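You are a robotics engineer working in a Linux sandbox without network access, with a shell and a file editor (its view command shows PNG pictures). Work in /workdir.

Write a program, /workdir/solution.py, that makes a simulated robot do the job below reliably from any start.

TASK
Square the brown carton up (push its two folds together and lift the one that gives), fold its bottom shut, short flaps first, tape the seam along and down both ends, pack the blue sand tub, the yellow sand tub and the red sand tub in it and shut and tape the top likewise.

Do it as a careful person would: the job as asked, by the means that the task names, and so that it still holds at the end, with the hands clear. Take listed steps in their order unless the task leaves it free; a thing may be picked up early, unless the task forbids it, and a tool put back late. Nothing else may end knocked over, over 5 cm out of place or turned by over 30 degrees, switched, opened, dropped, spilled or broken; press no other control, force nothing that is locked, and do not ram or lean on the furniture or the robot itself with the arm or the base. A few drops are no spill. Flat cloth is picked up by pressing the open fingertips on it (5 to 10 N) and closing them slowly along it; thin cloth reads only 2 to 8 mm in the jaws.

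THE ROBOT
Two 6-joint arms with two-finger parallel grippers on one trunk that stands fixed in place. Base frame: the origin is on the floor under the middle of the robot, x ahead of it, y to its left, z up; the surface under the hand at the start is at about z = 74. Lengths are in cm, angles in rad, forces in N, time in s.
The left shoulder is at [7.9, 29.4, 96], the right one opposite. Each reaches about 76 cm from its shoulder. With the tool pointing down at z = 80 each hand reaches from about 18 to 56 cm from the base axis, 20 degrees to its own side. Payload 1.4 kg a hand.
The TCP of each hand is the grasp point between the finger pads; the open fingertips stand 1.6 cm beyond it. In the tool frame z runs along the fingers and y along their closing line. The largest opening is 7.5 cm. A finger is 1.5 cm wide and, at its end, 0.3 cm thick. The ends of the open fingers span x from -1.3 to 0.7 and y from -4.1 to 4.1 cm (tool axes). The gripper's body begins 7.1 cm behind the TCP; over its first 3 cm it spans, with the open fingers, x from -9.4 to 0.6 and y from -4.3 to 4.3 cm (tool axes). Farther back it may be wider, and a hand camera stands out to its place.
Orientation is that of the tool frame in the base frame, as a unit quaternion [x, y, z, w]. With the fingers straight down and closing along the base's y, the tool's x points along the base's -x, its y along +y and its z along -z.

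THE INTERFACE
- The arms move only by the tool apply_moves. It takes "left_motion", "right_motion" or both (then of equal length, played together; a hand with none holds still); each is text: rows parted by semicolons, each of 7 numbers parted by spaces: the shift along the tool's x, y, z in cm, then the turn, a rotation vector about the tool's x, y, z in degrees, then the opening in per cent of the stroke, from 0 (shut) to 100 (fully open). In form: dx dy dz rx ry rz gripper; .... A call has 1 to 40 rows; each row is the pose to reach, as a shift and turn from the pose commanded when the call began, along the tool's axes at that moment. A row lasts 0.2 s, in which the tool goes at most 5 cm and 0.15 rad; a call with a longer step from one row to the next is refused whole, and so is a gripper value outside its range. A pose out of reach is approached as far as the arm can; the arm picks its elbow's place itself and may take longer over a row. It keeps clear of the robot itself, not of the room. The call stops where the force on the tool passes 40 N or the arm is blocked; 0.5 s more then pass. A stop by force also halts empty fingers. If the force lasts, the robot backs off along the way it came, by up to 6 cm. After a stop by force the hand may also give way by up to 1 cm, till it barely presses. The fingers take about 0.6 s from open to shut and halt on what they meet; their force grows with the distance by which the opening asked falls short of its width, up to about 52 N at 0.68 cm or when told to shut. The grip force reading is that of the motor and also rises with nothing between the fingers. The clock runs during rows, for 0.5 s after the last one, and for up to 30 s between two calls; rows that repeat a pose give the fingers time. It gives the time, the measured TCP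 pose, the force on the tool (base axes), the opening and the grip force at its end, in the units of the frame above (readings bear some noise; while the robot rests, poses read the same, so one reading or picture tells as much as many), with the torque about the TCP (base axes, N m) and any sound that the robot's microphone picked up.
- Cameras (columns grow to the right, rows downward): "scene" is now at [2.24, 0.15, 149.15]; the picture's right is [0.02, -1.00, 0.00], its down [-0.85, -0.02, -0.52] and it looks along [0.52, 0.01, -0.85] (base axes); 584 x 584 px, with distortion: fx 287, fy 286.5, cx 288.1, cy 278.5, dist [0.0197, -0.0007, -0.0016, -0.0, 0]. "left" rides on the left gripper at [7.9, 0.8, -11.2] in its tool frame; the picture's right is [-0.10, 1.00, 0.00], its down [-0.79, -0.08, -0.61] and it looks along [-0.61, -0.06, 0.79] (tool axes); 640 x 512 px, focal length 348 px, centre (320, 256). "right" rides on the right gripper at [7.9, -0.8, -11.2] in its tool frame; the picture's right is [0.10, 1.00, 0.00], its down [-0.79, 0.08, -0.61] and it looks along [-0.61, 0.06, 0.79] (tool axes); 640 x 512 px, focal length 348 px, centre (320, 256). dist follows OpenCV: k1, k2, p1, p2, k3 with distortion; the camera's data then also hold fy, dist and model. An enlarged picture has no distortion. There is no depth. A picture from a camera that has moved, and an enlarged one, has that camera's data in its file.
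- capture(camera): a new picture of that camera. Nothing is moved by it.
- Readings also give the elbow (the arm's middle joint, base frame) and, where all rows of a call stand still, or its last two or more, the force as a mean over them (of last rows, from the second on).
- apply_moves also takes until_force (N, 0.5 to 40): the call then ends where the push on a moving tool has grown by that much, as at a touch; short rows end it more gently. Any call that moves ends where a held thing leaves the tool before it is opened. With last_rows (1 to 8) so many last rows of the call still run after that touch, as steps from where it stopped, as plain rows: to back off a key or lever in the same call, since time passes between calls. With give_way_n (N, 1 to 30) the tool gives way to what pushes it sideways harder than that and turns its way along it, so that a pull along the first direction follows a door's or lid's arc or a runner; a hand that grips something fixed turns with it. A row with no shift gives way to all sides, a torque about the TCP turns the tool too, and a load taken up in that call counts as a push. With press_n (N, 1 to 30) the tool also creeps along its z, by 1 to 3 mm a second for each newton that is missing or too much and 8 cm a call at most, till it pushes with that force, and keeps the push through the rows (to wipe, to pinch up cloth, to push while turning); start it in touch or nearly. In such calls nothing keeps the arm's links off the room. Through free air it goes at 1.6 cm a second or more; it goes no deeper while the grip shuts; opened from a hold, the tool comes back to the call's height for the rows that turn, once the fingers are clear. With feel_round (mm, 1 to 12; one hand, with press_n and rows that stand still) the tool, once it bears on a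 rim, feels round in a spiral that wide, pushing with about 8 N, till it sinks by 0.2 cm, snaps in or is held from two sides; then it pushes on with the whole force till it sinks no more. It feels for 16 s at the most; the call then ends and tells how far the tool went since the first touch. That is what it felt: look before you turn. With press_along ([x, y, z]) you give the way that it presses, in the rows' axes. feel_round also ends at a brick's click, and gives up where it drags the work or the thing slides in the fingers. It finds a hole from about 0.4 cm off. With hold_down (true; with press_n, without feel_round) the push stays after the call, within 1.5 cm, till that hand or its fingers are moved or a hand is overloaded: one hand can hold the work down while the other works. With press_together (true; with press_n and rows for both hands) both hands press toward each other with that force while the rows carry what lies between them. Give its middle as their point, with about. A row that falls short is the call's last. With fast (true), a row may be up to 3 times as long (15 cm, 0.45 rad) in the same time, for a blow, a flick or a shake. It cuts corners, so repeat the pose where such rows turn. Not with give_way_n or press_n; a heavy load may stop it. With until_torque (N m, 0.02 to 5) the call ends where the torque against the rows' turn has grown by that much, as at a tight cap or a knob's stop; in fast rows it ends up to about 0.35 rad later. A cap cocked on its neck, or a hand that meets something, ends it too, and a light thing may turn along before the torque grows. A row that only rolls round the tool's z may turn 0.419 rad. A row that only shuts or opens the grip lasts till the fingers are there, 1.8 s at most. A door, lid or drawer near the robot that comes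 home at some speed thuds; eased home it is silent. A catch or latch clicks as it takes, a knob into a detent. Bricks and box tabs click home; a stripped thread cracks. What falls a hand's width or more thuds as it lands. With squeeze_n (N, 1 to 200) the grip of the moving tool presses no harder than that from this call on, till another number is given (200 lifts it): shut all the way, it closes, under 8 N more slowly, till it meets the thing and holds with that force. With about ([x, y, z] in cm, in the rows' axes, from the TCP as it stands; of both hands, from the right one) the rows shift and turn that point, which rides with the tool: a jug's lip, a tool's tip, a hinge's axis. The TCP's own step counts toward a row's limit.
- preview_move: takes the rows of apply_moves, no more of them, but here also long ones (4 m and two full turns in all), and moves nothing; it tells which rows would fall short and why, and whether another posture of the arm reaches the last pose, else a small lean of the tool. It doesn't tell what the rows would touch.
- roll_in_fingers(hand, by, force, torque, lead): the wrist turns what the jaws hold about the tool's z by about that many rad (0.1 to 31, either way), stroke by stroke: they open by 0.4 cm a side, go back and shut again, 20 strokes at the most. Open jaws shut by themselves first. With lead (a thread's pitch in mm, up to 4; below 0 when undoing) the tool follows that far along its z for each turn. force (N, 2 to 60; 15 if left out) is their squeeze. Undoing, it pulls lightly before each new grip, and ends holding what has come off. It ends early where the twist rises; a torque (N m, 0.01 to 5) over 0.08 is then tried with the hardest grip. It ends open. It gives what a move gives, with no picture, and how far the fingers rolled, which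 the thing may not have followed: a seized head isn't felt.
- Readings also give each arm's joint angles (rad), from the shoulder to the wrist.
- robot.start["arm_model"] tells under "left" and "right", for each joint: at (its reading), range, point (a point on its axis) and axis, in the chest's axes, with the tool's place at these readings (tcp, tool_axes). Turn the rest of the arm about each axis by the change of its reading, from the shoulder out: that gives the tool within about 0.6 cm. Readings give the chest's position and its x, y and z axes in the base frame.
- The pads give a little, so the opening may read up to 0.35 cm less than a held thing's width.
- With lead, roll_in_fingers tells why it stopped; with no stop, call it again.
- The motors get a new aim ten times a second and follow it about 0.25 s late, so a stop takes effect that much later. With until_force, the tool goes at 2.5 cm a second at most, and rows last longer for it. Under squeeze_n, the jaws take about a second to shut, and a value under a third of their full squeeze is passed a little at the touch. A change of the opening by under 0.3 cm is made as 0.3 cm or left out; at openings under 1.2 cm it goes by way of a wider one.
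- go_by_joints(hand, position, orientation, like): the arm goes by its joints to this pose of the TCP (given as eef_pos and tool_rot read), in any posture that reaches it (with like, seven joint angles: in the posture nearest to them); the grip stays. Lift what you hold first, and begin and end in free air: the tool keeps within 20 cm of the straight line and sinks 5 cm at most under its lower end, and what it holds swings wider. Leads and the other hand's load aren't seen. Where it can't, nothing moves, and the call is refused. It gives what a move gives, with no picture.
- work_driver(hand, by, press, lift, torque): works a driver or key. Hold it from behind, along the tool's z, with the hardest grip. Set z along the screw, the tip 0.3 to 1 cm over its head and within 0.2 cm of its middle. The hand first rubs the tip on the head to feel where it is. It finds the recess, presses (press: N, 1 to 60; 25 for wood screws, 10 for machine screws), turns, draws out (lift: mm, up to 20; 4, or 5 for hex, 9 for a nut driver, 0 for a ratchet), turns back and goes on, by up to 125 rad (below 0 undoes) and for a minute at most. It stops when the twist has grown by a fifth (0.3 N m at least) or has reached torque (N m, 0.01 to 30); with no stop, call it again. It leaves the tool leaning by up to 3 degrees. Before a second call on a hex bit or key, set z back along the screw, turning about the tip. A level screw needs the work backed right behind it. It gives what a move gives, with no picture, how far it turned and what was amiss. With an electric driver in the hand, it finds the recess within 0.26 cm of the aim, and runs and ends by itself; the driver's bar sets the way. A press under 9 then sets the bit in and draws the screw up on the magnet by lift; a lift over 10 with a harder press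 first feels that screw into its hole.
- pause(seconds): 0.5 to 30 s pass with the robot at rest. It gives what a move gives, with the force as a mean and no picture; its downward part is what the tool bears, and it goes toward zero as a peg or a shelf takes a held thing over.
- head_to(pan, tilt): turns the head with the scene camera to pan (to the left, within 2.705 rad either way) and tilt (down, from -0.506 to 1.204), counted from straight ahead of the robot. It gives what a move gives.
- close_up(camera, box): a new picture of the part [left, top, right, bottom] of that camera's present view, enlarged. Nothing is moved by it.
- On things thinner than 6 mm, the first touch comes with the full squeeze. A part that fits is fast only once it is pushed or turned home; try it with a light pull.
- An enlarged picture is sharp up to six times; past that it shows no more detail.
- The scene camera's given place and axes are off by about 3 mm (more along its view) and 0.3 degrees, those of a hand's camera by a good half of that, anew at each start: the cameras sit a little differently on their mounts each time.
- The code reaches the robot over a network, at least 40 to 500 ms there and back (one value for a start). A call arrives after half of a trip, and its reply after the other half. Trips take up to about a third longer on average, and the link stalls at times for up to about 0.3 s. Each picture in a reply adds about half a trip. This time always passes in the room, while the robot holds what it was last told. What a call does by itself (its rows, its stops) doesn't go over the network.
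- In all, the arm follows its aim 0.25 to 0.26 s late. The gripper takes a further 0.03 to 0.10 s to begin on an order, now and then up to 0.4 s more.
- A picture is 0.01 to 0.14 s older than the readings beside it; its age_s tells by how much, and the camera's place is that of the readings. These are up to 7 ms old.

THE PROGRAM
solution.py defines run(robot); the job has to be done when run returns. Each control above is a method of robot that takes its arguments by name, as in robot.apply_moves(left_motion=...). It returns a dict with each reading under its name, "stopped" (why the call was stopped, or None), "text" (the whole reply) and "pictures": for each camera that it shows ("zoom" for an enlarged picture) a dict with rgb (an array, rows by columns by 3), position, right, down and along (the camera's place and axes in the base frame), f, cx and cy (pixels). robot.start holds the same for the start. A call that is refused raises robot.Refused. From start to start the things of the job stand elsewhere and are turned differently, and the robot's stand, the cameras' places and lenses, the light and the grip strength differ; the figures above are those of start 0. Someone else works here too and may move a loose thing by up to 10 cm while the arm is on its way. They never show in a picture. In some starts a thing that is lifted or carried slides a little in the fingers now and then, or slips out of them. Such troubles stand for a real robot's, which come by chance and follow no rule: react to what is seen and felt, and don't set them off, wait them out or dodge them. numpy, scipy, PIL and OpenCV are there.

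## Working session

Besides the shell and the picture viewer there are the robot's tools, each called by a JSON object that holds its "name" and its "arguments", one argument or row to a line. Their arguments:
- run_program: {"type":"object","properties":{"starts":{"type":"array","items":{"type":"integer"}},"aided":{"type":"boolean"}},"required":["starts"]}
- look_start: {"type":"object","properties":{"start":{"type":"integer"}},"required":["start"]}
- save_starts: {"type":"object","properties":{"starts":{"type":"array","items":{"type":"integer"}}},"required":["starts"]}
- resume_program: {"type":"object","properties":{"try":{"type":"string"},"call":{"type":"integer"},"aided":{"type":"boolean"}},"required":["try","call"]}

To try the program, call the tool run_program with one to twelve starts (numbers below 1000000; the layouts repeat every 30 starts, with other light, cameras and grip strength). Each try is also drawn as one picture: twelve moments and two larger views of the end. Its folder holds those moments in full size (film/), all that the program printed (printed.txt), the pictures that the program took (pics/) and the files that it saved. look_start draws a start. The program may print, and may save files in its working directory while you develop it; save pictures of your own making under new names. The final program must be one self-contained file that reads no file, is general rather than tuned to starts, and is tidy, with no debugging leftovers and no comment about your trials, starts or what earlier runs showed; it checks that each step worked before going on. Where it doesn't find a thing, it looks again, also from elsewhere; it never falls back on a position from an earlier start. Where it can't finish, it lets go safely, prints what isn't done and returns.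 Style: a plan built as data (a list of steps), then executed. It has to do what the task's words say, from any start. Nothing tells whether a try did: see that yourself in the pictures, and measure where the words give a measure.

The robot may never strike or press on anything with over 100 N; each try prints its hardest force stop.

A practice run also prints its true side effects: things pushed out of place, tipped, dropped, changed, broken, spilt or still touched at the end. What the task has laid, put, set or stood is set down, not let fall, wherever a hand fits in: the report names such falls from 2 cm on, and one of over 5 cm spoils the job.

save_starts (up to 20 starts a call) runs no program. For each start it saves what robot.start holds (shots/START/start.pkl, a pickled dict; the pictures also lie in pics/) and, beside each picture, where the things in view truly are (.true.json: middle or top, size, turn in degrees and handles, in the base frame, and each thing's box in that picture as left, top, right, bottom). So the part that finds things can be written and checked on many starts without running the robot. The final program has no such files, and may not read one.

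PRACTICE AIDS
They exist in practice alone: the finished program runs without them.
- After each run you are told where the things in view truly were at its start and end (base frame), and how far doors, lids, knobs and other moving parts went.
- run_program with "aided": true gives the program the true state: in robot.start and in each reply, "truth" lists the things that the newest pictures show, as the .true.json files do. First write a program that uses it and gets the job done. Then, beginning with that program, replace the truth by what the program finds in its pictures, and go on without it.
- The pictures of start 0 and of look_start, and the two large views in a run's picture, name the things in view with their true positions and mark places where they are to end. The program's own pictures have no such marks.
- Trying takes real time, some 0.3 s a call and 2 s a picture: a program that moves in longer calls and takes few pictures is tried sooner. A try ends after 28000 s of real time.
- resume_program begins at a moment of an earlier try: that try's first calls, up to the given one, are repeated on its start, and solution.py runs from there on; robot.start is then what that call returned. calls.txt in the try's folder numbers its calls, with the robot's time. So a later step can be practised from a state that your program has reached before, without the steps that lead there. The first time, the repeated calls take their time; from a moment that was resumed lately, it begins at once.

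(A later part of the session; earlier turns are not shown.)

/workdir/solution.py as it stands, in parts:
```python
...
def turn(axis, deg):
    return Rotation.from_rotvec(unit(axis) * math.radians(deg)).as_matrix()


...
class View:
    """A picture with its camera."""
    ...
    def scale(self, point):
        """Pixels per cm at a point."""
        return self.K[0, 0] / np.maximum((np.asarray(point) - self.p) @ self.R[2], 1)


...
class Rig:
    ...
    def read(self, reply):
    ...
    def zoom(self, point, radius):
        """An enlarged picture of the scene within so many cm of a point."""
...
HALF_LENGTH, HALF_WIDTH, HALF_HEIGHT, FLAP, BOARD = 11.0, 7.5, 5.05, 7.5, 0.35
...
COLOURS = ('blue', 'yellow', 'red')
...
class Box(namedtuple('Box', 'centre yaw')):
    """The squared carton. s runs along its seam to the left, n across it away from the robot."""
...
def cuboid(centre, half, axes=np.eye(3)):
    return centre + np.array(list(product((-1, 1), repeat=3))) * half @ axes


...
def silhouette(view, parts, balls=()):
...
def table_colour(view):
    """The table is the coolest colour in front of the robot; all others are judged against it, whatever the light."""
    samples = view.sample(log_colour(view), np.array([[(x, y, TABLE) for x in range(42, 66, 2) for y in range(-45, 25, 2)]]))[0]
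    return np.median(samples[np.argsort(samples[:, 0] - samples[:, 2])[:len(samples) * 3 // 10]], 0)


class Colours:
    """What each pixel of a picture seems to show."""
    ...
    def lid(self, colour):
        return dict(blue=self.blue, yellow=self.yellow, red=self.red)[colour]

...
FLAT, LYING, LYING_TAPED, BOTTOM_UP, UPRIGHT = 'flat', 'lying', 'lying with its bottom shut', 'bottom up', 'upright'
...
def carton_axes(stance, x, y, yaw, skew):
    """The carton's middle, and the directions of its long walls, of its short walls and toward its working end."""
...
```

```bash
cd /workdir && cat src/a_base.py
```

```text
"""Erect a flat carton, tape its bottom, pack three sand tubs, and tape its top.

Lengths are in cm, forces in N, and angles in degrees except for joint angles.
"""
import math
from collections import namedtuple
from functools import partial
from itertools import product, takewhile

import cv2
import numpy as np
from scipy import ndimage
from scipy.optimize import least_squares, minimize
from scipy.spatial.transform import Rotation

X, Y, Z = np.eye(3)
HANDS = ('left', 'right')
TABLE = 74.0
STROKE = 7.5


class Trouble(Exception):
    """A step could not be done, or did not have its effect."""


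# ---------------------------------------------------------------- geometry

def vec(*values):
    return np.array(values, float)


def norm(v):
    return float(np.linalg.norm(v))


def unit(v):
    return np.asarray(v, float) / norm(v)


def cos(deg):
    return math.cos(math.radians(deg))


def sin(deg):
    return math.sin(math.radians(deg))


def toward(deg):
    return vec(cos(deg), sin(deg), 0)


def heading(v):
    return math.degrees(math.atan2(v[1], v[0]))


def wrap(deg, period=360):
    return (deg + period / 2) % period - period / 2


def level(p, z):
    return vec(p[0], p[1], z)


def turn(axis, deg):
    return Rotation.from_rotvec(unit(axis) * math.radians(deg)).as_matrix()


def rotvec(R):
    return Rotation.from_matrix(R).as_rotvec()


def blend(R0, R1, t):
    return R0 @ Rotation.from_rotvec(t * rotvec(R0.T @ R1)).as_matrix()


def frame(z, y):
    """Tool axes with the fingers along z, closing as nearly as can be along y."""
    z = unit(z)
    y = unit(y - z * np.dot(y, z))
    return np.column_stack([np.cross(y, z), y, z])


def lean(azimuth, tilt=0.0, roll=0.0):
    """Tool axes with the fingers tilted from straight down toward an azimuth."""
    return turn(Z, azimuth) @ turn(Y, -tilt) @ np.diag([-1.0, 1.0, -1.0]) @ turn(Z, roll)


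class Block(namedtuple('Block', 'centre yaw half')):
    """An upright box that the arms keep clear of when they travel."""

    def gap(self, balls):
        d = np.abs((balls[:, :3] - self.centre) @ turn(Z, self.yaw)) - self.half
        return np.linalg.norm(np.maximum(d, 0), axis=1) + np.minimum(d.max(1), 0) - balls[:, 3]


def ball_gap(a, b):
    return (np.linalg.norm(a[:, None, :3] - b[None, :, :3], axis=2) - a[:, None, 3] - b[None, :, 3]).min()


# ---------------------------------------------------------------- arms

TCP = vec(0, 0, 0)
TIP, TIP_EDGE = vec(-0.3, 0, 1.6), vec(0.7, 0, 1.6)
WRIST = vec(-4.4, 0, -16.6)
STRAIGHT_ELBOW = 0.3
YIELD = 0.15
SLACK, SLACK_PER_NEWTON = 5.2, 0.36
JOINT_STIFFNESS = vec(80, 80, 80, 10, 10, 10)
FINGER_BALLS = np.array([[-0.3, 0, 0.5, 1.1], [-1.2, 0, -2, 1.6], [-2.8, 0, -5, 2.4]])
HAND_BALLS = np.array([[x, y, -8.8, 2.6] for x in (-7.2, -4.4, -1.6) for y in (-2.6, 2.6)]
                      + [[-4.4, 0, -12.5, 3.4], [*WRIST, 3.6], [2, 0, -12.5, 1.2], [5, 0, -12.5, 1.2], [8.2, 0, -12, 1.9]])

ROOMY = vec(0.2, 0.2, 0.55, 0.2, 0.2, 0.2)
UPPER_ARM = 7
BODY = Block(vec(0, 0, 75), 0, vec(14, 36, 22)), Block(vec(0, 0, 125), 0, vec(9, 9, 30))

Way = namedtuple('Way', 'p R grip force', defaults=(None, None, None, None))
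Way.__doc__ = 'Where the working point goes, the tool axes, the opening (%) and the push; None keeps what it was.'
NO_PUSH = vec(0, 0, 0)


class Arm:
    """One arm: its kinematics, the error of its readings, and what it has been told."""

    def __init__(self, name, model, chest):
        self.name = name
        self.used = [i for i, axis in enumerate(model['axis']) if norm(axis) > 0.5]
        self.q0 = np.array(model['at'])[self.used]
        self.low, self.high = np.array(model['range'])[self.used].T
        self.low[2] = STRAIGHT_ELBOW
        self.points = np.array(model['point'])[self.used] + chest
        self.axes = np.array([unit(model['axis'][i]) for i in self.used])
        self.skews = [np.cross(np.eye(3), axis) for axis in self.axes]
        self.p0 = np.array(model['tcp']) + chest
        self.R0 = Rotation.from_matrix(np.array(model['tool_axes']).T).as_matrix()
        self.dq, self.dp = np.zeros(6), np.zeros(3)
        self.point = TIP
        self.release()
        self.q = self.width = self.command = self.aim = self.grip = self.camera = None
        self.force = self.last_push = NO_PUSH
        self.adrift, self.slack = False, SLACK

    def take(self, weight, weight_at, balls, put_back):
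        """Note what the hand now holds, and how that can be set down safely."""
        self.weight, self.weight_at, self.held, self.put_back = weight, weight_at, balls, put_back

    def release(self):
        self.take(0.0, TCP, np.zeros((0, 4)), None)

    def chain(self, q):
        """The tool's pose, and each joint's point and axis, as the robot reckons them."""
        R, shift, points, axes = np.eye(3), np.zeros(3), [], []
        for K, axis, p, d in zip(self.skews, self.axes, self.points, q - self.q0):
            points.append(R @ p + shift)
            axes.append(R @ axis)
            step = np.eye(3) + math.sin(d) * K + (1 - math.cos(d)) * K @ K
            shift = shift + R @ (p - step @ p)
            R = R @ step
        return R @ self.p0 + shift, R @ self.R0, np.array(points), np.array(axes)

    def fk(self, q):
        p, R = self.chain(q + self.dq)[:2]
        return p + self.dp, R

    def ik(self, p, R, q, true=True):
        """Joint angles for a TCP pose, and their margin to the limits (below 0: out of reach)."""
        dq, dp = (self.dq, self.dp) if true else (0, 0)
        for _ in range(40):
            p1, R1, points, axes = self.chain(q + dq)
            error = np.r_[(p - dp - p1) / 20, rotvec(R @ R1.T)]
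            if np.abs(error).max() < 1e-4:
                break
            J = np.vstack([np.cross(axes, p1 - points).T / 20, axes.T])
            step = np.linalg.solve(J.T @ J + 1e-4 * np.eye(6), J.T @ error)
            q = np.clip(q + step * min(1, 0.4 / np.abs(step).max()), self.low, self.high)
        miss = np.abs(error).max()
        return q, (min((q - self.low).min(), (self.high - q).min()) if miss < 3e-3 else -miss)

    def solve(self, p, R):
        wrist = p + R @ WRIST - self.points[0]
        swing = self.axes[0][2] * math.atan2(wrist[1], wrist[0])
        seeds = [self.q] + [vec(swing, *rest, 1.57, roll) for roll in (0, -1.5, 1.5)
                            for rest in ((0.5, 1.6, 0.5), (0.3, 2.2, -0.8))]
        best = None
        for seed in seeds:
            best = max(filter(None, (best, self.ik(p, R, seed))), key=lambda found: found[1])
            if best[1] > 0:
                break
        return best

    def closest(self, p, R, q):
        """Joint angles for a TCP pose. Near the joints' limits the working point keeps its place, and the tool turns a little."""
        q, margin = self.ik(p, R, q)
        low, high = self.low + (0.03, 0.03, 0.12, 0.03, 0.03, 0.03), self.high - 0.03
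        if margin > 0 and (low < q).all() and (q < high).all():
            return q

        def misses(q):
            p1, R1 = self.fk(q)
            return np.r_[p1 - p + (R1 - R) @ self.point, 5 * rotvec(R1 @ R.T)]

        fit = least_squares(misses, np.clip(q, low + 1e-6, high - 1e-6), bounds=(low, high))
        dev_closest(self, p, fit)  #DEV
        if norm(fit.fun) > 1.25:
            raise Trouble('the %s hand cannot reach its place' % self.name)
        return fit.x

    def ease(self, ways):
        """How well all these ways are within reach: the least margin to a joint's limit, as far as that matters."""
        return min(0.2, *(self.solve(way.p - way.R @ self.point, way.R)[1] for way in ways))

    def sag(self, q, force):
        """How far the soft joints yield while the tool carries its load and pushes with this force."""
        p, R, points, axes = self.chain(q + self.dq)
        torque = np.cross(p + R @ self.point - points, -force) + np.cross(p + R @ self.weight_at - points, -self.weight * Z)
        return (torque * axes).sum(1) / 100 / JOINT_STIFFNESS

    def command_for(self, q, force):
        """The pose to command for a push. A hand that lags too far behind counts as blocked, so the push may be lessened."""
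        place = self.fk(q)[0]
        for share in np.linspace(1, 0.3, 15):
            p, R = self.chain(np.clip(q - self.sag(q, share * force), self.low + 0.01, self.high - 0.01))[:2]
            if norm(p - place) < self.slack + SLACK_PER_NEWTON * norm(share * force + self.weight * Z):
                break
        DEV.setdefault('share', {})[self.name] = share if force.any() else 1  #DEV
        return p, R

    def balls(self, q, grip=None):
        """Spheres (x, y, z, radius) that cover the arm and what it holds."""
        p, R, points, axes = self.chain(q + self.dq)
        spread = vec(0, (self.grip if grip is None else grip) / 200 * STROKE, 0, 0)
        tool = np.vstack([FINGER_BALLS + spread, FINGER_BALLS - spread, HAND_BALLS, self.held])
        wrist, along = p + R @ WRIST, unit(points[3] - points[2])
        across = np.cross(axes[2], along)
        knee = points[2] + 6 * along + 5.5 * across * np.sign(across[2])
        parts = [np.c_[p + tool[:, :3] @ R.T, tool[:, 3]],
                 [[*(wrist + 6.3 * unit(points[4] - wrist)), 3.7], [*points[2], 6], [*(wrist + points[3]) / 2, 3.8]],
                 np.c_[np.linspace(knee, points[3], 7), np.full(7, 3.9)],
                 np.c_[np.linspace(points[1], points[2], UPPER_ARM), np.full(UPPER_ARM, 3.9)]]
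        return np.vstack(parts) + np.r_[self.dp, 0]

    def reckon_aim(self):
        """Work out from the command where the hand has been sent."""
        q = self.ik(*self.command, self.q, true=False)[0]
        self.aim = self.fk(q + self.sag(q, self.force))

    def settle(self):
        """At the start and after a stop, the arm is commanded to where it stood, which is about where it stands."""
        self.command, self.force, self.adrift = self.command_for(self.q, NO_PUSH), NO_PUSH, True
        self.reckon_aim()

    def at(self):
        """Where the working point is."""
        p, R = self.fk(self.q)
        return p + R @ self.point

    def goal(self):
        """Where the working point has been sent."""
        return self.aim[0] + self.aim[1] @ self.point

    def way(self):
        """The waypoint to which the hand has been sent."""
        return Way(self.goal(), self.aim[1], self.grip, self.force)


# ---------------------------------------------------------------- pictures

class View:
    """A picture with its camera."""

    def __init__(self, picture):
        self.rgb = np.asarray(picture['rgb'])
        self.p = np.array(picture['position'], float)
        self.R = np.array([picture['right'], picture['down'], picture['along']], float)
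        self.K = np.array([[picture['f'], 0, picture['cx']], [0, picture.get('fy', picture['f']), picture['cy']], [0, 0, 1]], float)
        self.dist = np.array(picture.get('dist', np.zeros(5)), float)

    def pixel(self, points):
        c = (np.asarray(points, float) - self.p) @ self.R.T
        depth = np.maximum(c[..., 2], 0.5)
        x, y = c[..., 0] / depth, c[..., 1] / depth
        if self.dist.any():
            k1, k2, p1, p2, k3 = self.dist
            r2 = x * x + y * y
            gain = 1 + r2 * (k1 + r2 * (k2 + r2 * k3))
            x, y = x * gain + 2 * p1 * x * y + p2 * (r2 + 2 * x * x), y * gain + p1 * (r2 + 2 * y * y) + 2 * p2 * x * y
        return np.stack([self.K[0, 0] * x + self.K[0, 2], self.K[1, 1] * y + self.K[1, 2]], -1)

    def ray(self, pixels):
        pixels = np.asarray(pixels, float)
        flat = cv2.undistortPoints(pixels.reshape(-1, 1, 2), self.K, self.dist).reshape(-1, 2)
        return (np.c_[flat, np.ones(len(flat))] @ self.R).reshape(pixels.shape[:-1] + (3,))

    def on_level(self, pixels, z):
        d = self.ray(pixels)
        return self.p + d * ((z - self.p[2]) / d[..., 2])[..., None]

    def sample(self, image, points):
        """An image's values where a grid of points is seen."""
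        pixels = self.pixel(points).astype(np.float32)
        return cv2.remap(image, pixels[..., 0], pixels[..., 1], cv2.INTER_LINEAR)

    def scale(self, point):
        """Pixels per cm at a point."""
        return self.K[0, 0] / np.maximum((np.asarray(point) - self.p) @ self.R[2], 1)


# ---------------------------------------------------------------- the robot

class Rig:
    """Moves the arms in true coordinates, with pushes, and takes pictures."""

    def __init__(self, robot):
        self.robot = robot
        start = robot.start
        start = dev_start(start)  #DEV
        chest = np.array(start['chest position'], float)
        self.arms = {hand: Arm(hand, start['arm_model'][hand], chest) for hand in HANDS}
        self.left, self.right = self.arms.values()
        self.blocks = {}
        self.scene = self.head = None
        self.sounds = ''
        self.read(start)
        for arm in self.arms.values():
            arm.grip = min(100.0, arm.width / STROKE * 100)
            arm.settle()
            view, (p, R) = View(start['pictures'][arm.name]), arm.command
            arm.camera = (view.p - p) @ R, view.R @ R

    def read(self, reply):
        dev_read(self, reply)  #DEV
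        self.sounds += ''.join(line for line in reply.get('text', '').split('\n') if line.startswith('heard:'))
        for hand, arm in self.arms.items():
            if hand + '_eef_pos' in reply:
                pose = np.array(reply[hand + '_eef_pos'], float), Rotation.from_quat(reply[hand + '_tool_rot']).as_matrix()
                arm.q = arm.ik(*pose, np.array(reply[hand + '_joint angles'])[arm.used], true=False)[0]
                arm.width = reply[hand + '_width']
        return reply

    def heard(self):
        sounds, self.sounds = self.sounds, ''
        return sounds

    def move(self, left=None, right=None, step=3.0, swing=0.11, hold=0, restarts=2):
        """Take one or both hands through waypoints, by so many cm and rad a row at most."""
        ways = {self.arms[hand]: [w] if isinstance(w, Way) else w for hand, w in zip(HANDS, (left, right)) if w is not None}
        last = {arm: arm.way() for arm in ways}
        rows = {arm: [] for arm in ways}
        for k in range(max(map(len, ways.values()))):
            ahead = {arm: Way(*(old if new is None else new for old, new in zip(last[arm], w[min(k, len(w) - 1)])))
                     for arm, w in ways.items()}
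            count = max(self.row_count(arm, last[arm], ahead[arm], step, swing) for arm in ways)
            for arm in ways:
                a, b = last[arm], ahead[arm]
                rows[arm] += [Way(a.p + (b.p - a.p) * t, blend(a.R, b.R, t), b.grip, a.force + (b.force - a.force) * t)
                              for t in np.arange(1, count + 1) / count]
            last = ahead
        self.play({arm: r + r[-1:] * hold for arm, r in rows.items()}, restarts)

    def follow(self, only=1, **ways):
        """Take hands through waypoints, making up at each for how far the soft arms fell short (only along some axes)."""
        extras = {hand: np.zeros(3) for hand in ways}
        DEV['quiet'] = 1  #DEV
        for row in zip(*ways.values()):
            self.move(step=1, **{hand: way._replace(p=way.p + extras[hand]) for hand, way in zip(ways, row)})
            dev_follow(self, ways, row, extras)  #DEV
            for hand, way in zip(ways, row):
                extra = extras[hand] + 0.8 * only * (way.p - self.arms[hand].at())
                extras[hand] = extra / max(1, norm(extra) / 3)
        DEV['quiet'] = 0  #DEV

    def feel(self, arm, place):
        """From just above a surface, lower a hand by a slowly growing push, and return the height at which it bears."""
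        for _ in range(5):
            self.move(**{arm.name: [Way(place, force=-push * Z) for push in np.linspace(0, 7, 11)]}, step=0.6)
            sunk, place = (place - arm.at())[2], arm.at()
            if sunk < 0.5:
                return place[2] + YIELD
        raise Trouble('there is nothing under the %s hand' % arm.name)

    @staticmethod
    def row_count(arm, a, b, step, swing):
        push = norm(b.force - a.force)
        shift = max(norm(b.p - a.p) / step, norm(b.p - a.p - (b.R - a.R) @ arm.point) / 3.5)
        return max(1, math.ceil(max(shift + push / 2, norm(rotvec(a.R.T @ b.R)) / swing + push / 4) - 1e-6))

    @staticmethod
    def commands(arm, rows):
        """Each row with the pose that has to be commanded for it."""
        q, out = arm.q, []
        for row in rows:
            q = arm.closest(row.p - row.R @ arm.point, row.R, q)
            dev_row(arm, q, min((q - arm.low).min(), (arm.high - q).min()))  #DEV
            out.append((row, arm.command_for(q, row.force)))
        return out

    @staticmethod
    def divided(plans):
        """Split any row whose command is too far from the one before it."""
        out = {arm: [(None, arm.command)] for arm in plans}
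        for rows in zip(*plans.values()):
            jumps = [(arm, row, *out[arm][-1][1], *command) for arm, (row, command) in zip(plans, rows)]
            count = 1 + int(max(max(norm(p - p0) / 4.9, norm(rotvec(R0.T @ R)) / 0.147) for _, _, p0, R0, p, R in jumps))
            for arm, row, p0, R0, p, R in jumps:
                out[arm] += [(row, (p0 + (p - p0) * t, blend(R0, R, t))) for t in np.arange(1, count + 1) / count]
        return {arm: plan[1:] for arm, plan in out.items()}

    def send(self, plans):
        """Make one call of these rows."""
        motion = {}
        for arm, plan in plans.items():
            p0, R0 = arm.command
            motion[arm.name + '_motion'] = ';'.join(
                ' '.join('%.3f' % v for v in (*(R0.T @ (p - p0)), *np.degrees(rotvec(R0.T @ R)), row.grip))
                for row, (p, R) in plan)
        try:
            reply = self.read(self.robot.apply_moves(**motion))
        except self.robot.Refused as refusal:
            raise Trouble('a move was refused: %s' % refusal) from None
        for arm, plan in plans.items():
            row, arm.command = plan[-1]
            arm.aim, arm.grip, arm.force = (row.p - row.R @ arm.point, row.R), row.grip, row.force
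            arm.last_push = row.force
        dev_moved(self, plans, reply)  #DEV
        return reply

    def play(self, rows, restarts):
        """Run through the rows. Where a hand counts as blocked though it is in its place, it goes on with a lighter push."""
        plans = self.divided({arm: self.commands(arm, ways) for arm, ways in rows.items()})
        count = max(map(len, plans.values()))
        for first in range(0, count, 40):
            reply = self.send({arm: plan[first:first + 40] for arm, plan in plans.items()})
            if reply['stopped'] or 'out of reach' in reply['text']:
                break
        else:
            return
        last = min(first + 40, count) - 1
        rest = {hand: [row for row, _ in plans[arm][last:]] if arm in plans else arm.way() for hand, arm in self.arms.items()}
        astray = max(norm(arm.at() - arm.goal()) - 0.35 * norm(arm.force) for arm in plans)
        for arm in self.arms.values() if reply['stopped'] else plans:
            arm.settle()
        if not ('blocked' in (reply['stopped'] or '') and restarts and astray < 3):
            raise Trouble('a move was stopped: %s' % (reply['stopped'] or 'out of reach'))
        for arm in plans:
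            arm.slack = max(arm.slack - 0.6, SLACK - 1.2)
        self.move(**rest, step=1.5, restarts=restarts - 1)

    def clearance(self, arm, q, other, grip=None):
        balls = arm.balls(q, grip)
        return min(ball_gap(balls, other) - 1, *(block.gap(balls).min() for block in self.blocks.values()),
                   *(block.gap(balls[:-UPPER_ARM]).min() for block in BODY))

    def route(self, arm, end, grip):
        """Joint waypoints from where the arm is to the end, clear of the blocks and of the robot itself."""
        start = arm.closest(*arm.aim, arm.q)
        other = next(a.balls(a.q) for a in self.arms.values() if a is not arm)
        ends = [(arm.fk(q)[0], self.clearance(arm, q, other, grip)) for q in (start, end)]

        def steps(a, b):
            return list(np.linspace(a, b, 2 + int(np.abs((b - a) * (3, 3, 2.5, 1.5, 1.2, 1)).max() / 0.16))[1:])

        def is_clear(q):
            p = arm.fk(q)[0]
            need = min([3.5] + [gap - 0.4 + 0.3 * max(0, norm(p - at) - 2) for at, gap in ends])
            return self.clearance(arm, q, other, grip) > need

        def grow(paths, target):
            path = min(paths, key=lambda path: norm(path[-1] - target))
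            whole = steps(path[-1], target)
            free = list(takewhile(is_clear, whole))
            paths.append(path + free)
            return len(free) == len(whole)

        chance = np.random.default_rng(0)
        trees = [[start]], [[end]]
        for k in range(500):
            if grow(trees[k % 2], trees[1 - k % 2][-1][-1]):
                break
            bend = chance.normal(0, min(0.2 + k / 100, 0.8), 6) * (0.7, 1, 1, 1, 0.7, 0.3)
            grow(trees[k % 2], np.clip(start + chance.uniform() * (end - start) + bend, arm.low + 0.2, arm.high - ROOMY))
        else:
            log('NO WAY', np.round(start, 2), np.round(end, 2), [(f1(p), round(g, 1)) for p, g in ends])  #DEV
            raise Trouble('there is no free way for the %s hand' % arm.name)
        path = trees[0][-1] + trees[1][-1][-2::-1]
        for _ in range(40 if k else 0):
            i, j = sorted(chance.integers(len(path), size=2))
            cut = steps(path[i], path[j])
            if len(cut) < j - i and all(map(is_clear, cut)):
                path[i + 1:j + 1] = cut
        return path

    def travel(self, arm, way):
        """Take one hand through free air to a waypoint."""
        p = way.p - way.R @ arm.point
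        end = arm.closest(p, way.R, arm.solve(p, way.R)[0])
        grip = arm.grip if way.grip is None else way.grip
        poses = [arm.fk(q) for q in self.route(arm, end, grip)]
        self.move(**{arm.name: [Way(p + R @ arm.point, R, grip, NO_PUSH) for p, R in poses]}, step=4.2, swing=0.135)
        if arm.adrift:
            self.renew_command(arm)

    def renew_command(self, arm):
        """Rows only shift the last command. A move by joints sets it outright, so that it is known exactly again."""
        p, R = arm.command
        try:
            reply = self.robot.go_by_joints(hand=arm.name, position=p.tolist(), orientation=Rotation.from_matrix(R).as_quat().tolist(),
                                            like=np.insert(arm.q, 2, 0).tolist())
        except self.robot.Refused:
            log('   RENEW refused')  #DEV
            return
        arm.adrift = bool(self.read(reply)['stopped'])
        log('   RENEW', arm.name, f1(arm.at() - arm.goal()), reply['stopped'] or '')  #DEV

    def wait(self, seconds):
        self.read(self.robot.pause(seconds=seconds))

    def look(self, camera='scene'):
        view = View(self.read(self.robot.capture(camera=camera))['pictures'][camera])
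        if camera == 'scene':
            self.scene = view
        else:
            arm = self.arms[camera]
            p, R = arm.fk(arm.q)
            view.p, view.R = p + R @ arm.camera[0], arm.camera[1] @ R.T
        return view

    def face(self, pan, tilt):
        if self.head != (pan, tilt):
            self.head = pan, tilt
            self.read(self.robot.head_to(pan=pan, tilt=tilt))
            self.look()

    def zoom(self, point, radius):
        """An enlarged picture of the scene within so many cm of a point."""
        height, width = self.scene.rgb.shape[:2]
        half = min(radius * self.scene.scale(point), min(height, width) / 2 - 1)
        u, v = np.clip(self.scene.pixel(point), half, (width - half, height - half))
        reply = self.robot.close_up(camera='scene', box=[int(u - half), int(v - half), int(u + half), int(v + half)])
        return View(self.read(reply)['pictures']['zoom'])
```

```bash
cd /workdir && for d in runs/099* runs/100*; do echo $d $(grep PACKED $d/log.txt | awk '{print $2 $3}'); done
cat > tmp/u.py <<'E'
import json,sys,glob,numpy as np,cv2,re
from PIL import Image
g={'__name__':'lib'}; exec(compile(open('/workdir/solution.py').read(),'s','exec'),g); globals().update(g)
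def load(f):
    d=json.load(open(f[:-4]+'.json')); d['rgb']=np.array(Image.open(f).convert('RGB')); return View(d)
import pickle
out=[]
for d,f in (('runs/100_start66','498'),('runs/100_start57','478'),('runs/100_start66','485'),('runs/100_start57','471')):
    st=pickle.load(open(d+'/state_18.pkl','rb'))
    tab=np.array(st['job']['table']) if not isinstance(st['job']['table'],dict) else None
    v=load(d+'/pics/%s_right.png'%f); c=Colours(v,tab)
    im=v.rgb.copy(); im[c.red]=(0,255,0); im[c.yellow]=(255,0,255); im[c.blue]=(0,255,255)
    print(d,f,tab,np.percentile(c.light[c.red],(5,25,50,75,95)).round(2))
    out.append(im)
Image.fromarray(np.vstack([np.hstack(out[:2]),np.hstack(out[2:])])).save('tmp/m.png')
E
./py tmp/u.py
```

```text
runs/099_start40 blue0.0 blue0.0 blue0.0 blue0.0 blue7.7 yellow7.2 red5.1
runs/100_start51 blue15.8 yellow11.6 red11.4
runs/100_start52 blue16.4 yellow10.7 red11.9
runs/100_start54 blue16.5 yellow11.7 red12.6
runs/100_start55 blue0.0 blue0.0 blue14.8 yellow10.3 red11.0
runs/100_start56 blue16.9 yellow11.6 red13.0
runs/100_start57 blue14.3 yellow11.3 red0.0 red2.1
runs/100_start58 blue16.0 yellow11.1 red11.8
runs/100_start59 blue15.5 yellow11.0 red11.3
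runs/100_start62 blue13.1 yellow8.2 red9.3
runs/100_start65 blue12.9 yellow8.9 red9.2
runs/100_start66 blue16.0 yellow10.5 red0.0 red3.6
runs/100_start68 blue14.0 yellow8.4 red9.6Traceback (most recent call last):
  File "/workdir/tmp/u.py", line 10, in <module>
    tab=np.array(st['job']['table']) if not isinstance(st['job']['table'],dict) else None
                                                       ~~^^^^^^^
TypeError: tuple indices must be integers or slices, not str
```

View /workdir/tmp/m.png

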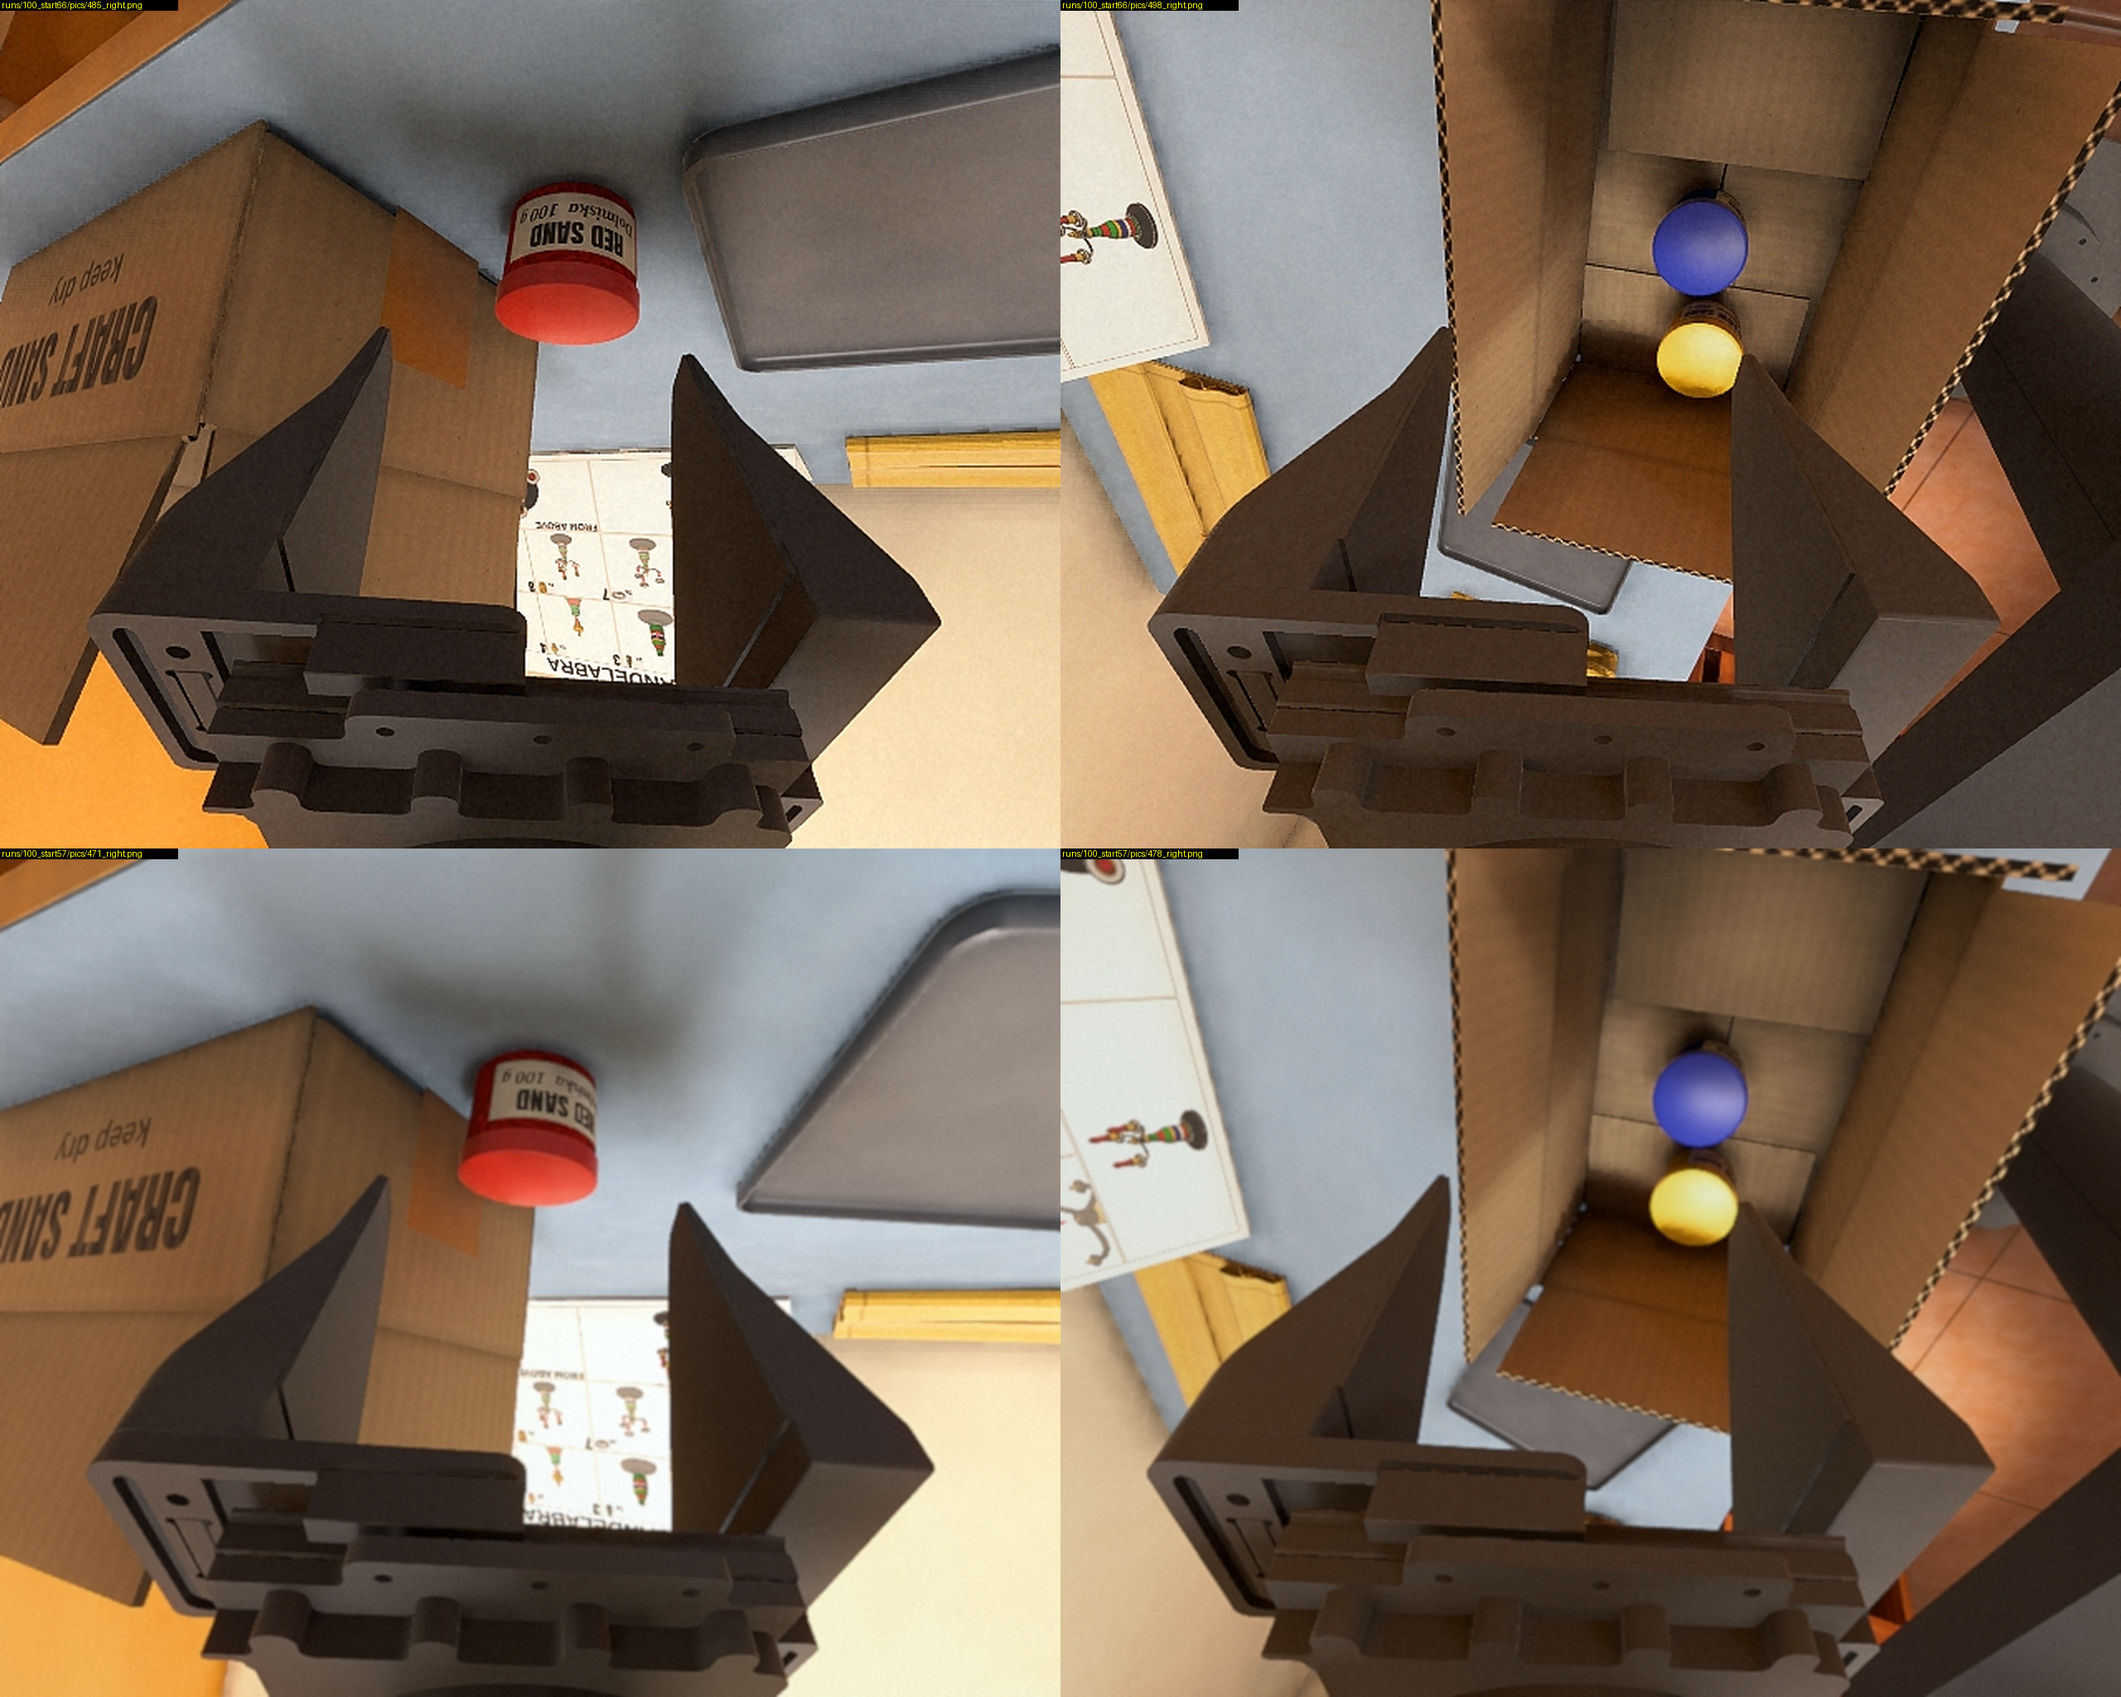

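```bash
cd /workdir && sed -n 80,140p src/dev.py; cat > tmp/u.py <<'E'
import json,sys,glob,numpy as np,cv2,re
from PIL import Image
g={'__name__':'lib'}; exec(compile(open('/workdir/solution.py').read(),'s','exec'),g); globals().update(g)
def load(f):
    d=json.load(open(f[:-4]+'.json')); d['rgb']=np.array(Image.open(f).convert('RGB')); return View(d)
import pickle
out=[]
for d,f in (('runs/100_start66','498'),('runs/100_start57','478'),('runs/100_start66','485'),('runs/100_start57','471')):
    tab=table_colour(load(sorted(glob.glob(d+'/pics/*scene.png'))[2]))
    v=load(d+'/pics/%s_right.png'%f); c=Colours(v,tab)
    im=v.rgb.copy(); im[c.red]=(0,255,0); im[c.yellow]=(255,0,255); im[c.blue]=(0,255,255)
    print(d,f,tab,np.percentile(c.light[c.red],(5,25,50,75,95)).round(2))
    out.append(im)
Image.fromarray(np.vstack([np.hstack(out[:2]),np.hstack(out[2:])])).save('tmp/m.png')
E
./py tmp/u.py
```

```text
    def plain(x):
        if isinstance(x, dict): return {k: plain(v) for k, v in x.items()}
        if isinstance(x, View): return None
        if isinstance(x, tuple) and hasattr(x, '_fields'): return ('NT', type(x).__name__, [plain(v) for v in x])
        if isinstance(x, list): return [plain(v) for v in x]
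        return x
    with open('state_%s.pkl' % name, 'wb') as f:
        pickle.dump((DEV['time'], pickle.dumps(plain(st))), f)
    return name == STOP


def resume(job):
    if 'RESUME' not in globals():
        return 0
    def rich(x):
        if isinstance(x, dict): return {k: rich(v) for k, v in x.items()}
        if isinstance(x, tuple) and len(x) == 3 and isinstance(x[0], str) and x[0] == 'NT': return globals()[x[1]](*[rich(v) for v in x[2]])
        if isinstance(x, list): return [rich(v) for v in x]
        return x
    st = rich(pickle.loads(RESUME))
    job.__dict__.update(st['job']); job.rig.blocks = st['blocks']
    for h, d in st['arms'].items():
        job.rig.arms[h].__dict__.update(d)
    job.rig.face(*HEAD_POSES[0])
    return int(RESUME_AT) + 1


ARM0 = {'left': {'at': [0.32498, 0.30177, 0.0, 1.58598, 1.25926, 1.56957, 0.32655], 'range': [[-2.58309, 3.01942], [-1.53589, 2.05949], [0.0, 0.0], [0.03491, 3.05433], [-1.53589, 1.53589], [0.03491, 3.10669], [-2.05949, 2.05949]], 'point': [[6.0, 30.0, -4.09], [7.89, 29.36, 0.0], [7.89, 29.36, 0.0], [15.33, 26.85, 25.21], [39.16, 18.82, 23.27], [42.87, 17.58, 15.85], [39.11, 18.84, 12.34]], 'axis': [[0.0, 0.0, -1.0], [0.3194, 0.9476, 0.0], [0.0, 0.0, 0.0], [0.3194, 0.9476, 0.0], [0.3194, 0.9476, 0.0], [0.9476, -0.3193, -0.0055], [0.0055, -0.0006, 1.0]], 'slides': [False, False, False, False, False, False, False], 'tcp': [34.63, 18.84, -0.74], 'tool_axes': [[-1.0, -0.0014, 0.0055], [-0.0014, 1.0, 0.0006], [-0.0055, 0.0006, -1.0]]}, 'right': {'at': [0.59376, 0.36722, 0.0, 1.49767, 1.27531, 1.56678, 0.59446], 'range': [[-2.58309, 3.01942], [-1.53589, 2.05949], [0.0, 0.0], [0.03491, 3.05433], [-1.53589, 1.53589], [0.03491, 3.10669], [-2.05949, 2.05949]], 'point': [[6.0, -30.0, -4.09], [7.66, -28.88, 0.0], [7.66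, -28.88, 0.0], [15.51, -23.58, 24.64], [36.39, -9.48, 23.28], [39.67, -7.27, 15.89], [36.39, -9.47, 12.35]], 'axis': [[0.0, 0.0, 1.0], [-0.5595, 0.8288, 0.0], [0.0, 0.0, 0.0], [-0.5595, 0.8288, 0.0], [-0.5595, 0.8288, 0.0], [-0.8288, -0.5595, -0.0015], [-0.001, 0.0042, -1.0]], 'slides': [False, False, False, False, False, False, False], 'tcp': [31.98, -9.41, -0.74], 'tool_axes': [[-1.0, 0.0007, 0.001], [0.0007, 1.0, 0.0042], [-0.001, 0.0042, -1.0]]}}
runs/100_start66 498 [5.0456815 5.0940523 5.1711597] [-2.51 -2.13 -1.9  -1.66 -0.43]
runs/100_start57 478 [5.0180674 5.032801  5.035207 ] [-2.17 -1.89 -1.58 -1.24 -0.41]
runs/100_start66 485 [5.0456815 5.0940523 5.1711597] [-1.86 -1.02 -0.78 -0.4  -0.12]
runs/100_start57 471 [5.0180674 5.032801  5.035207 ] [-1.67 -1.02 -0.61 -0.26 -0.03]
```

View /workdir/tmp/m.png

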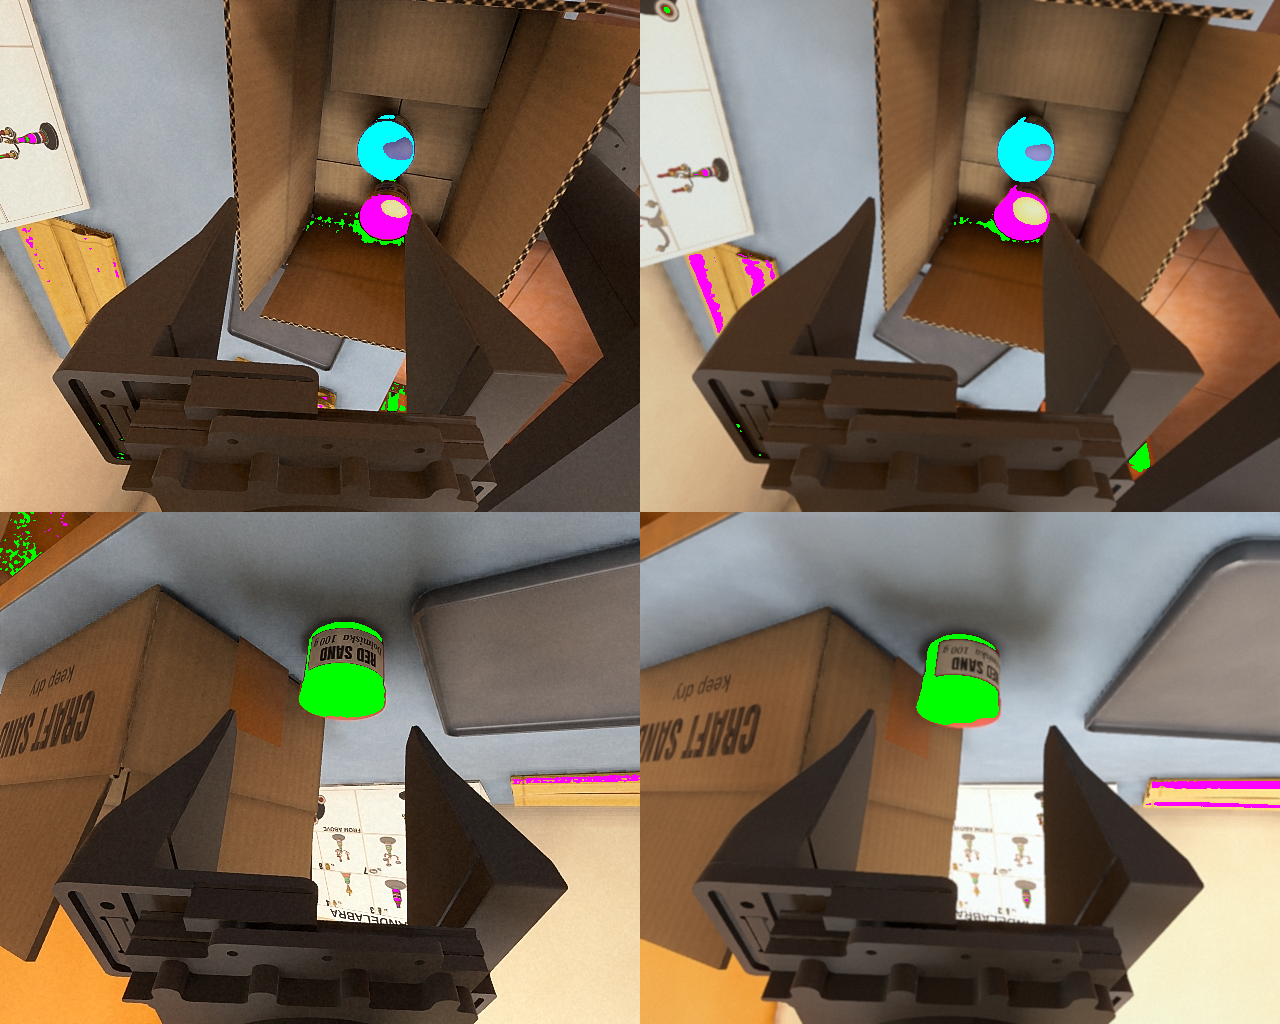

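```bash
cd /workdir && grep -h "HAND tub\|LYING\|SEEN.*tub\|TROUBLE" runs/099_start40/log.txt | cut -c1-150; cat > tmp/u.py <<'E'
import json,sys,glob,numpy as np,cv2,re
from PIL import Image
g={'__name__':'lib'}; exec(compile(open('/workdir/solution.py').read(),'s','exec'),g); globals().update(g)
def load(f):
    d=json.load(open(f[:-4]+'.json')); d['rgb']=np.array(Image.open(f).convert('RGB')); return View(d)
import pickle
def state(d,k):
    return pickle.loads(pickle.load(open(d+'/state_%d.pkl'%k,'rb'))[1])
for d in sorted(glob.glob('runs/100_start*'))+['runs/099_start40']:
    st=state(d,19); tab=st['job']['table']; c=st['job']['carton']
    box=Box(carton_axes(UPRIGHT,*c[:4])[0],c[2])
    best=None
    rows=[]
    for f in sorted(glob.glob(d+'/pics/*zoom.png')):
        j=json.load(open(f[:-4]+'.json'))
        v=View(dict(j,rgb=np.zeros((2,2,3))))
        w=Image.open(f).size[0]/v.scale(box.rim)
        if not 30<w<34: continue
        v=load(f); col=Colours(v,tab)
        op=silhouette(v,[cuboid(box.rim,(HALF_LENGTH,HALF_WIDTH,0),turn(Z,box.yaw).T)])>0
        s=v.scale(box.centre)
        row=[]
        for name in COLOURS:
            m=col.lid(name)&op
            if m.sum()/s**2>0.5:
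                row.append('%s %.1f [%.2f %.2f] %.1f'%(name[0],m.sum()/s**2,*np.percentile(col.light[m],(10,60)),ndimage.binary_opening(m&(col.light>-1.4),iterations=max(1,int(0.3*s))).sum()/s**2))
        if row: rows.append(f[-12:-9]+' '+' | '.join(row))
    print(d[5:],*rows[-1:])
E
./py tmp/u.py
```

```text
   SEEN blue sand tub [0.99] (42.7 20.2) err (-0.5 -0.1)
   HAND tub (-0.5 0.9 -0.0) cover 0.97
   LYING (2.2 -0.1 184.5) 0.276 standing 0.352
   SEEN red sand tub [0.99] (51.7 20.0) err (-0.6 -0.1)
   HAND tub (-0.5 0.9 0.1) cover 0.97
   LYING (1.4 -0.5 165.8) 0.249 standing 0.312
   SEEN yellow sand tub [0.95] (47.1 11.6) err (-0.4 0.1)
   HAND tub (-0.0 0.6 -0.3) cover 0.94
   LYING (-0.3 -0.1 326.0) 0.242 standing 0.213
   SEEN yellow sand tub [0.35, 0.75] (48.6 11.8) err (0.5 0.4)
   SEEN red sand tub [0.28, 0.77] (52.2 20.3) err (-0.5 -0.2)
   SEEN blue sand tub [0.35, 0.77] (42.4 19.7) err (-0.5 -0.2)
   HAND tub (-0.5 1.0 0.6) cover 0.53
   LYING (0.2 -0.1 75.5) 0.092 standing 0.153
TROUBLE the tub has been moved [('pack', 1853), ('fetch_tub', 1841), ('take_tub', 1772), ('find_tub', 1762)]
   SEEN yellow sand tub [0.35, 0.77] (48.6 11.7) err (0.5 0.3)
   SEEN red sand tub [0.27, 0.77] (52.2 20.3) err (-0.5 -0.2)
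   SEEN blue sand tub [0.35, 0.77] (42.4 19.7) err (-0.5 -0.2)
   HAND tub (-0.6 1.0 0.6) cover 0.53
   LYING (0.3 -0.1 73.8) 0.094 standing 0.155
TROUBLE the tub has been moved [('pack', 1853), ('fetch_tub', 1841), ('take_tub', 1772), ('find_tub', 1762)]
   SEEN yellow sand tub [0.35, 0.76] (48.6 11.7) err (0.5 0.3)
   SEEN red sand tub [0.28, 0.78] (52.2 20.3) err (-0.5 -0.2)
   SEEN blue sand tub [0.35, 0.77] (42.4 19.7) err (-0.5 -0.2)
   HAND tub (-0.6 0.9 0.5) cover 0.53
   LYING (0.3 -0.1 76.2) 0.086 standing 0.157
   SEEN blue sand tub [0.33, 0.81, 0.33, 0.81] (38.0 -0.5) err (-0.0 0.2)
   HAND tub (-0.5 -0.3 0.4) cover 0.49
   LYING (0.3 -0.1 165.7) 0.076 standing 0.174
   SEEN red sand tub [0.27, 0.77] (52.2 20.3) err (-0.5 -0.2)
   SEEN yellow sand tub [0.34, 0.77] (48.6 11.7) err (0.5 0.3)
   HAND tub (-0.2 -0.2 0.3) cover 0.44
   LYING (-0.2 0.2 63.5) 0.067 standing 0.254
   SEEN red sand tub [0.27, 0.78] (52.2 20.3) err (-0.5 -0.2)
   HAND tub (-0.9 1.0 0.7) cover 0.56
   LYING (-0.0 0.3 54.7) 0.091 standing 0.171
   SEEN red sand tub [0.3, 0.87, 0.31, 0.85] (39.2 -1.0) err (-0.1 0.1)
   HAND tub (-1.2 0.4 -0.8) cover 0.87
   LYING (2.0 -1.1 75.3) 0.117 standing 0.516
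100_start51 496 b 16.4 [-1.09 -0.93] 15.7 | y 12.0 [0.13 0.37] 11.9 | r 11.4 [-0.57 -0.39] 11.4
100_start52 497 b 17.0 [-1.08 -0.94] 16.2 | y 11.2 [-0.01 0.19] 11.1 | r 11.9 [-0.57 -0.48] 11.8
100_start54 496 b 17.1 [-1.13 -0.98] 16.2 | y 12.0 [0.10 0.33] 11.9 | r 12.6 [-0.62 -0.44] 12.5
100_start55 524 b 15.3 [-1.16 -1.02] 15.0 | y 10.5 [-0.16 0.36] 10.4 | r 11.0 [-0.67 -0.47] 10.9
100_start56 498 b 17.3 [-1.13 -0.97] 16.4 | y 11.9 [0.06 0.35] 11.8 | r 13.0 [-0.62 -0.44] 12.9
100_start57 476 b 14.3 [-1.18 -1.04] 14.1 | y 11.3 [-0.26 0.29] 11.2
100_start58 486 b 16.5 [-1.12 -0.97] 15.8 | y 11.6 [0.10 0.36] 11.6 | r 11.8 [-0.59 -0.42] 11.7
100_start59 483 b 16.2 [-1.07 -0.93] 15.6 | y 11.8 [0.08 0.39] 11.6 | r 11.3 [-0.56 -0.39] 11.2
100_start62 496 b 13.6 [-1.11 -0.99] 13.4 | y 8.4 [0.03 0.34] 8.2 | r 9.3 [-0.61 -0.45] 9.2
100_start65 496 b 13.5 [-1.11 -0.98] 13.4 | y 9.4 [-0.22 0.35] 9.3 | r 9.2 [-0.62 -0.46] 9.0
100_start66 496 b 16.0 [-1.19 -1.04] 15.4 | y 10.5 [-0.03 0.27] 10.5
100_start68 498 b 14.2 [-1.21 -1.07] 13.7 | y 8.6 [0.08 0.34] 8.4 | r 9.6 [-0.67 -0.50] 9.4
099_start40 573 b 8.6 [-1.52 -1.18] 4.6 | y 7.2 [-0.88 0.17] 6.8 | r 5.1 [-1.00 -0.54] 4.1
```

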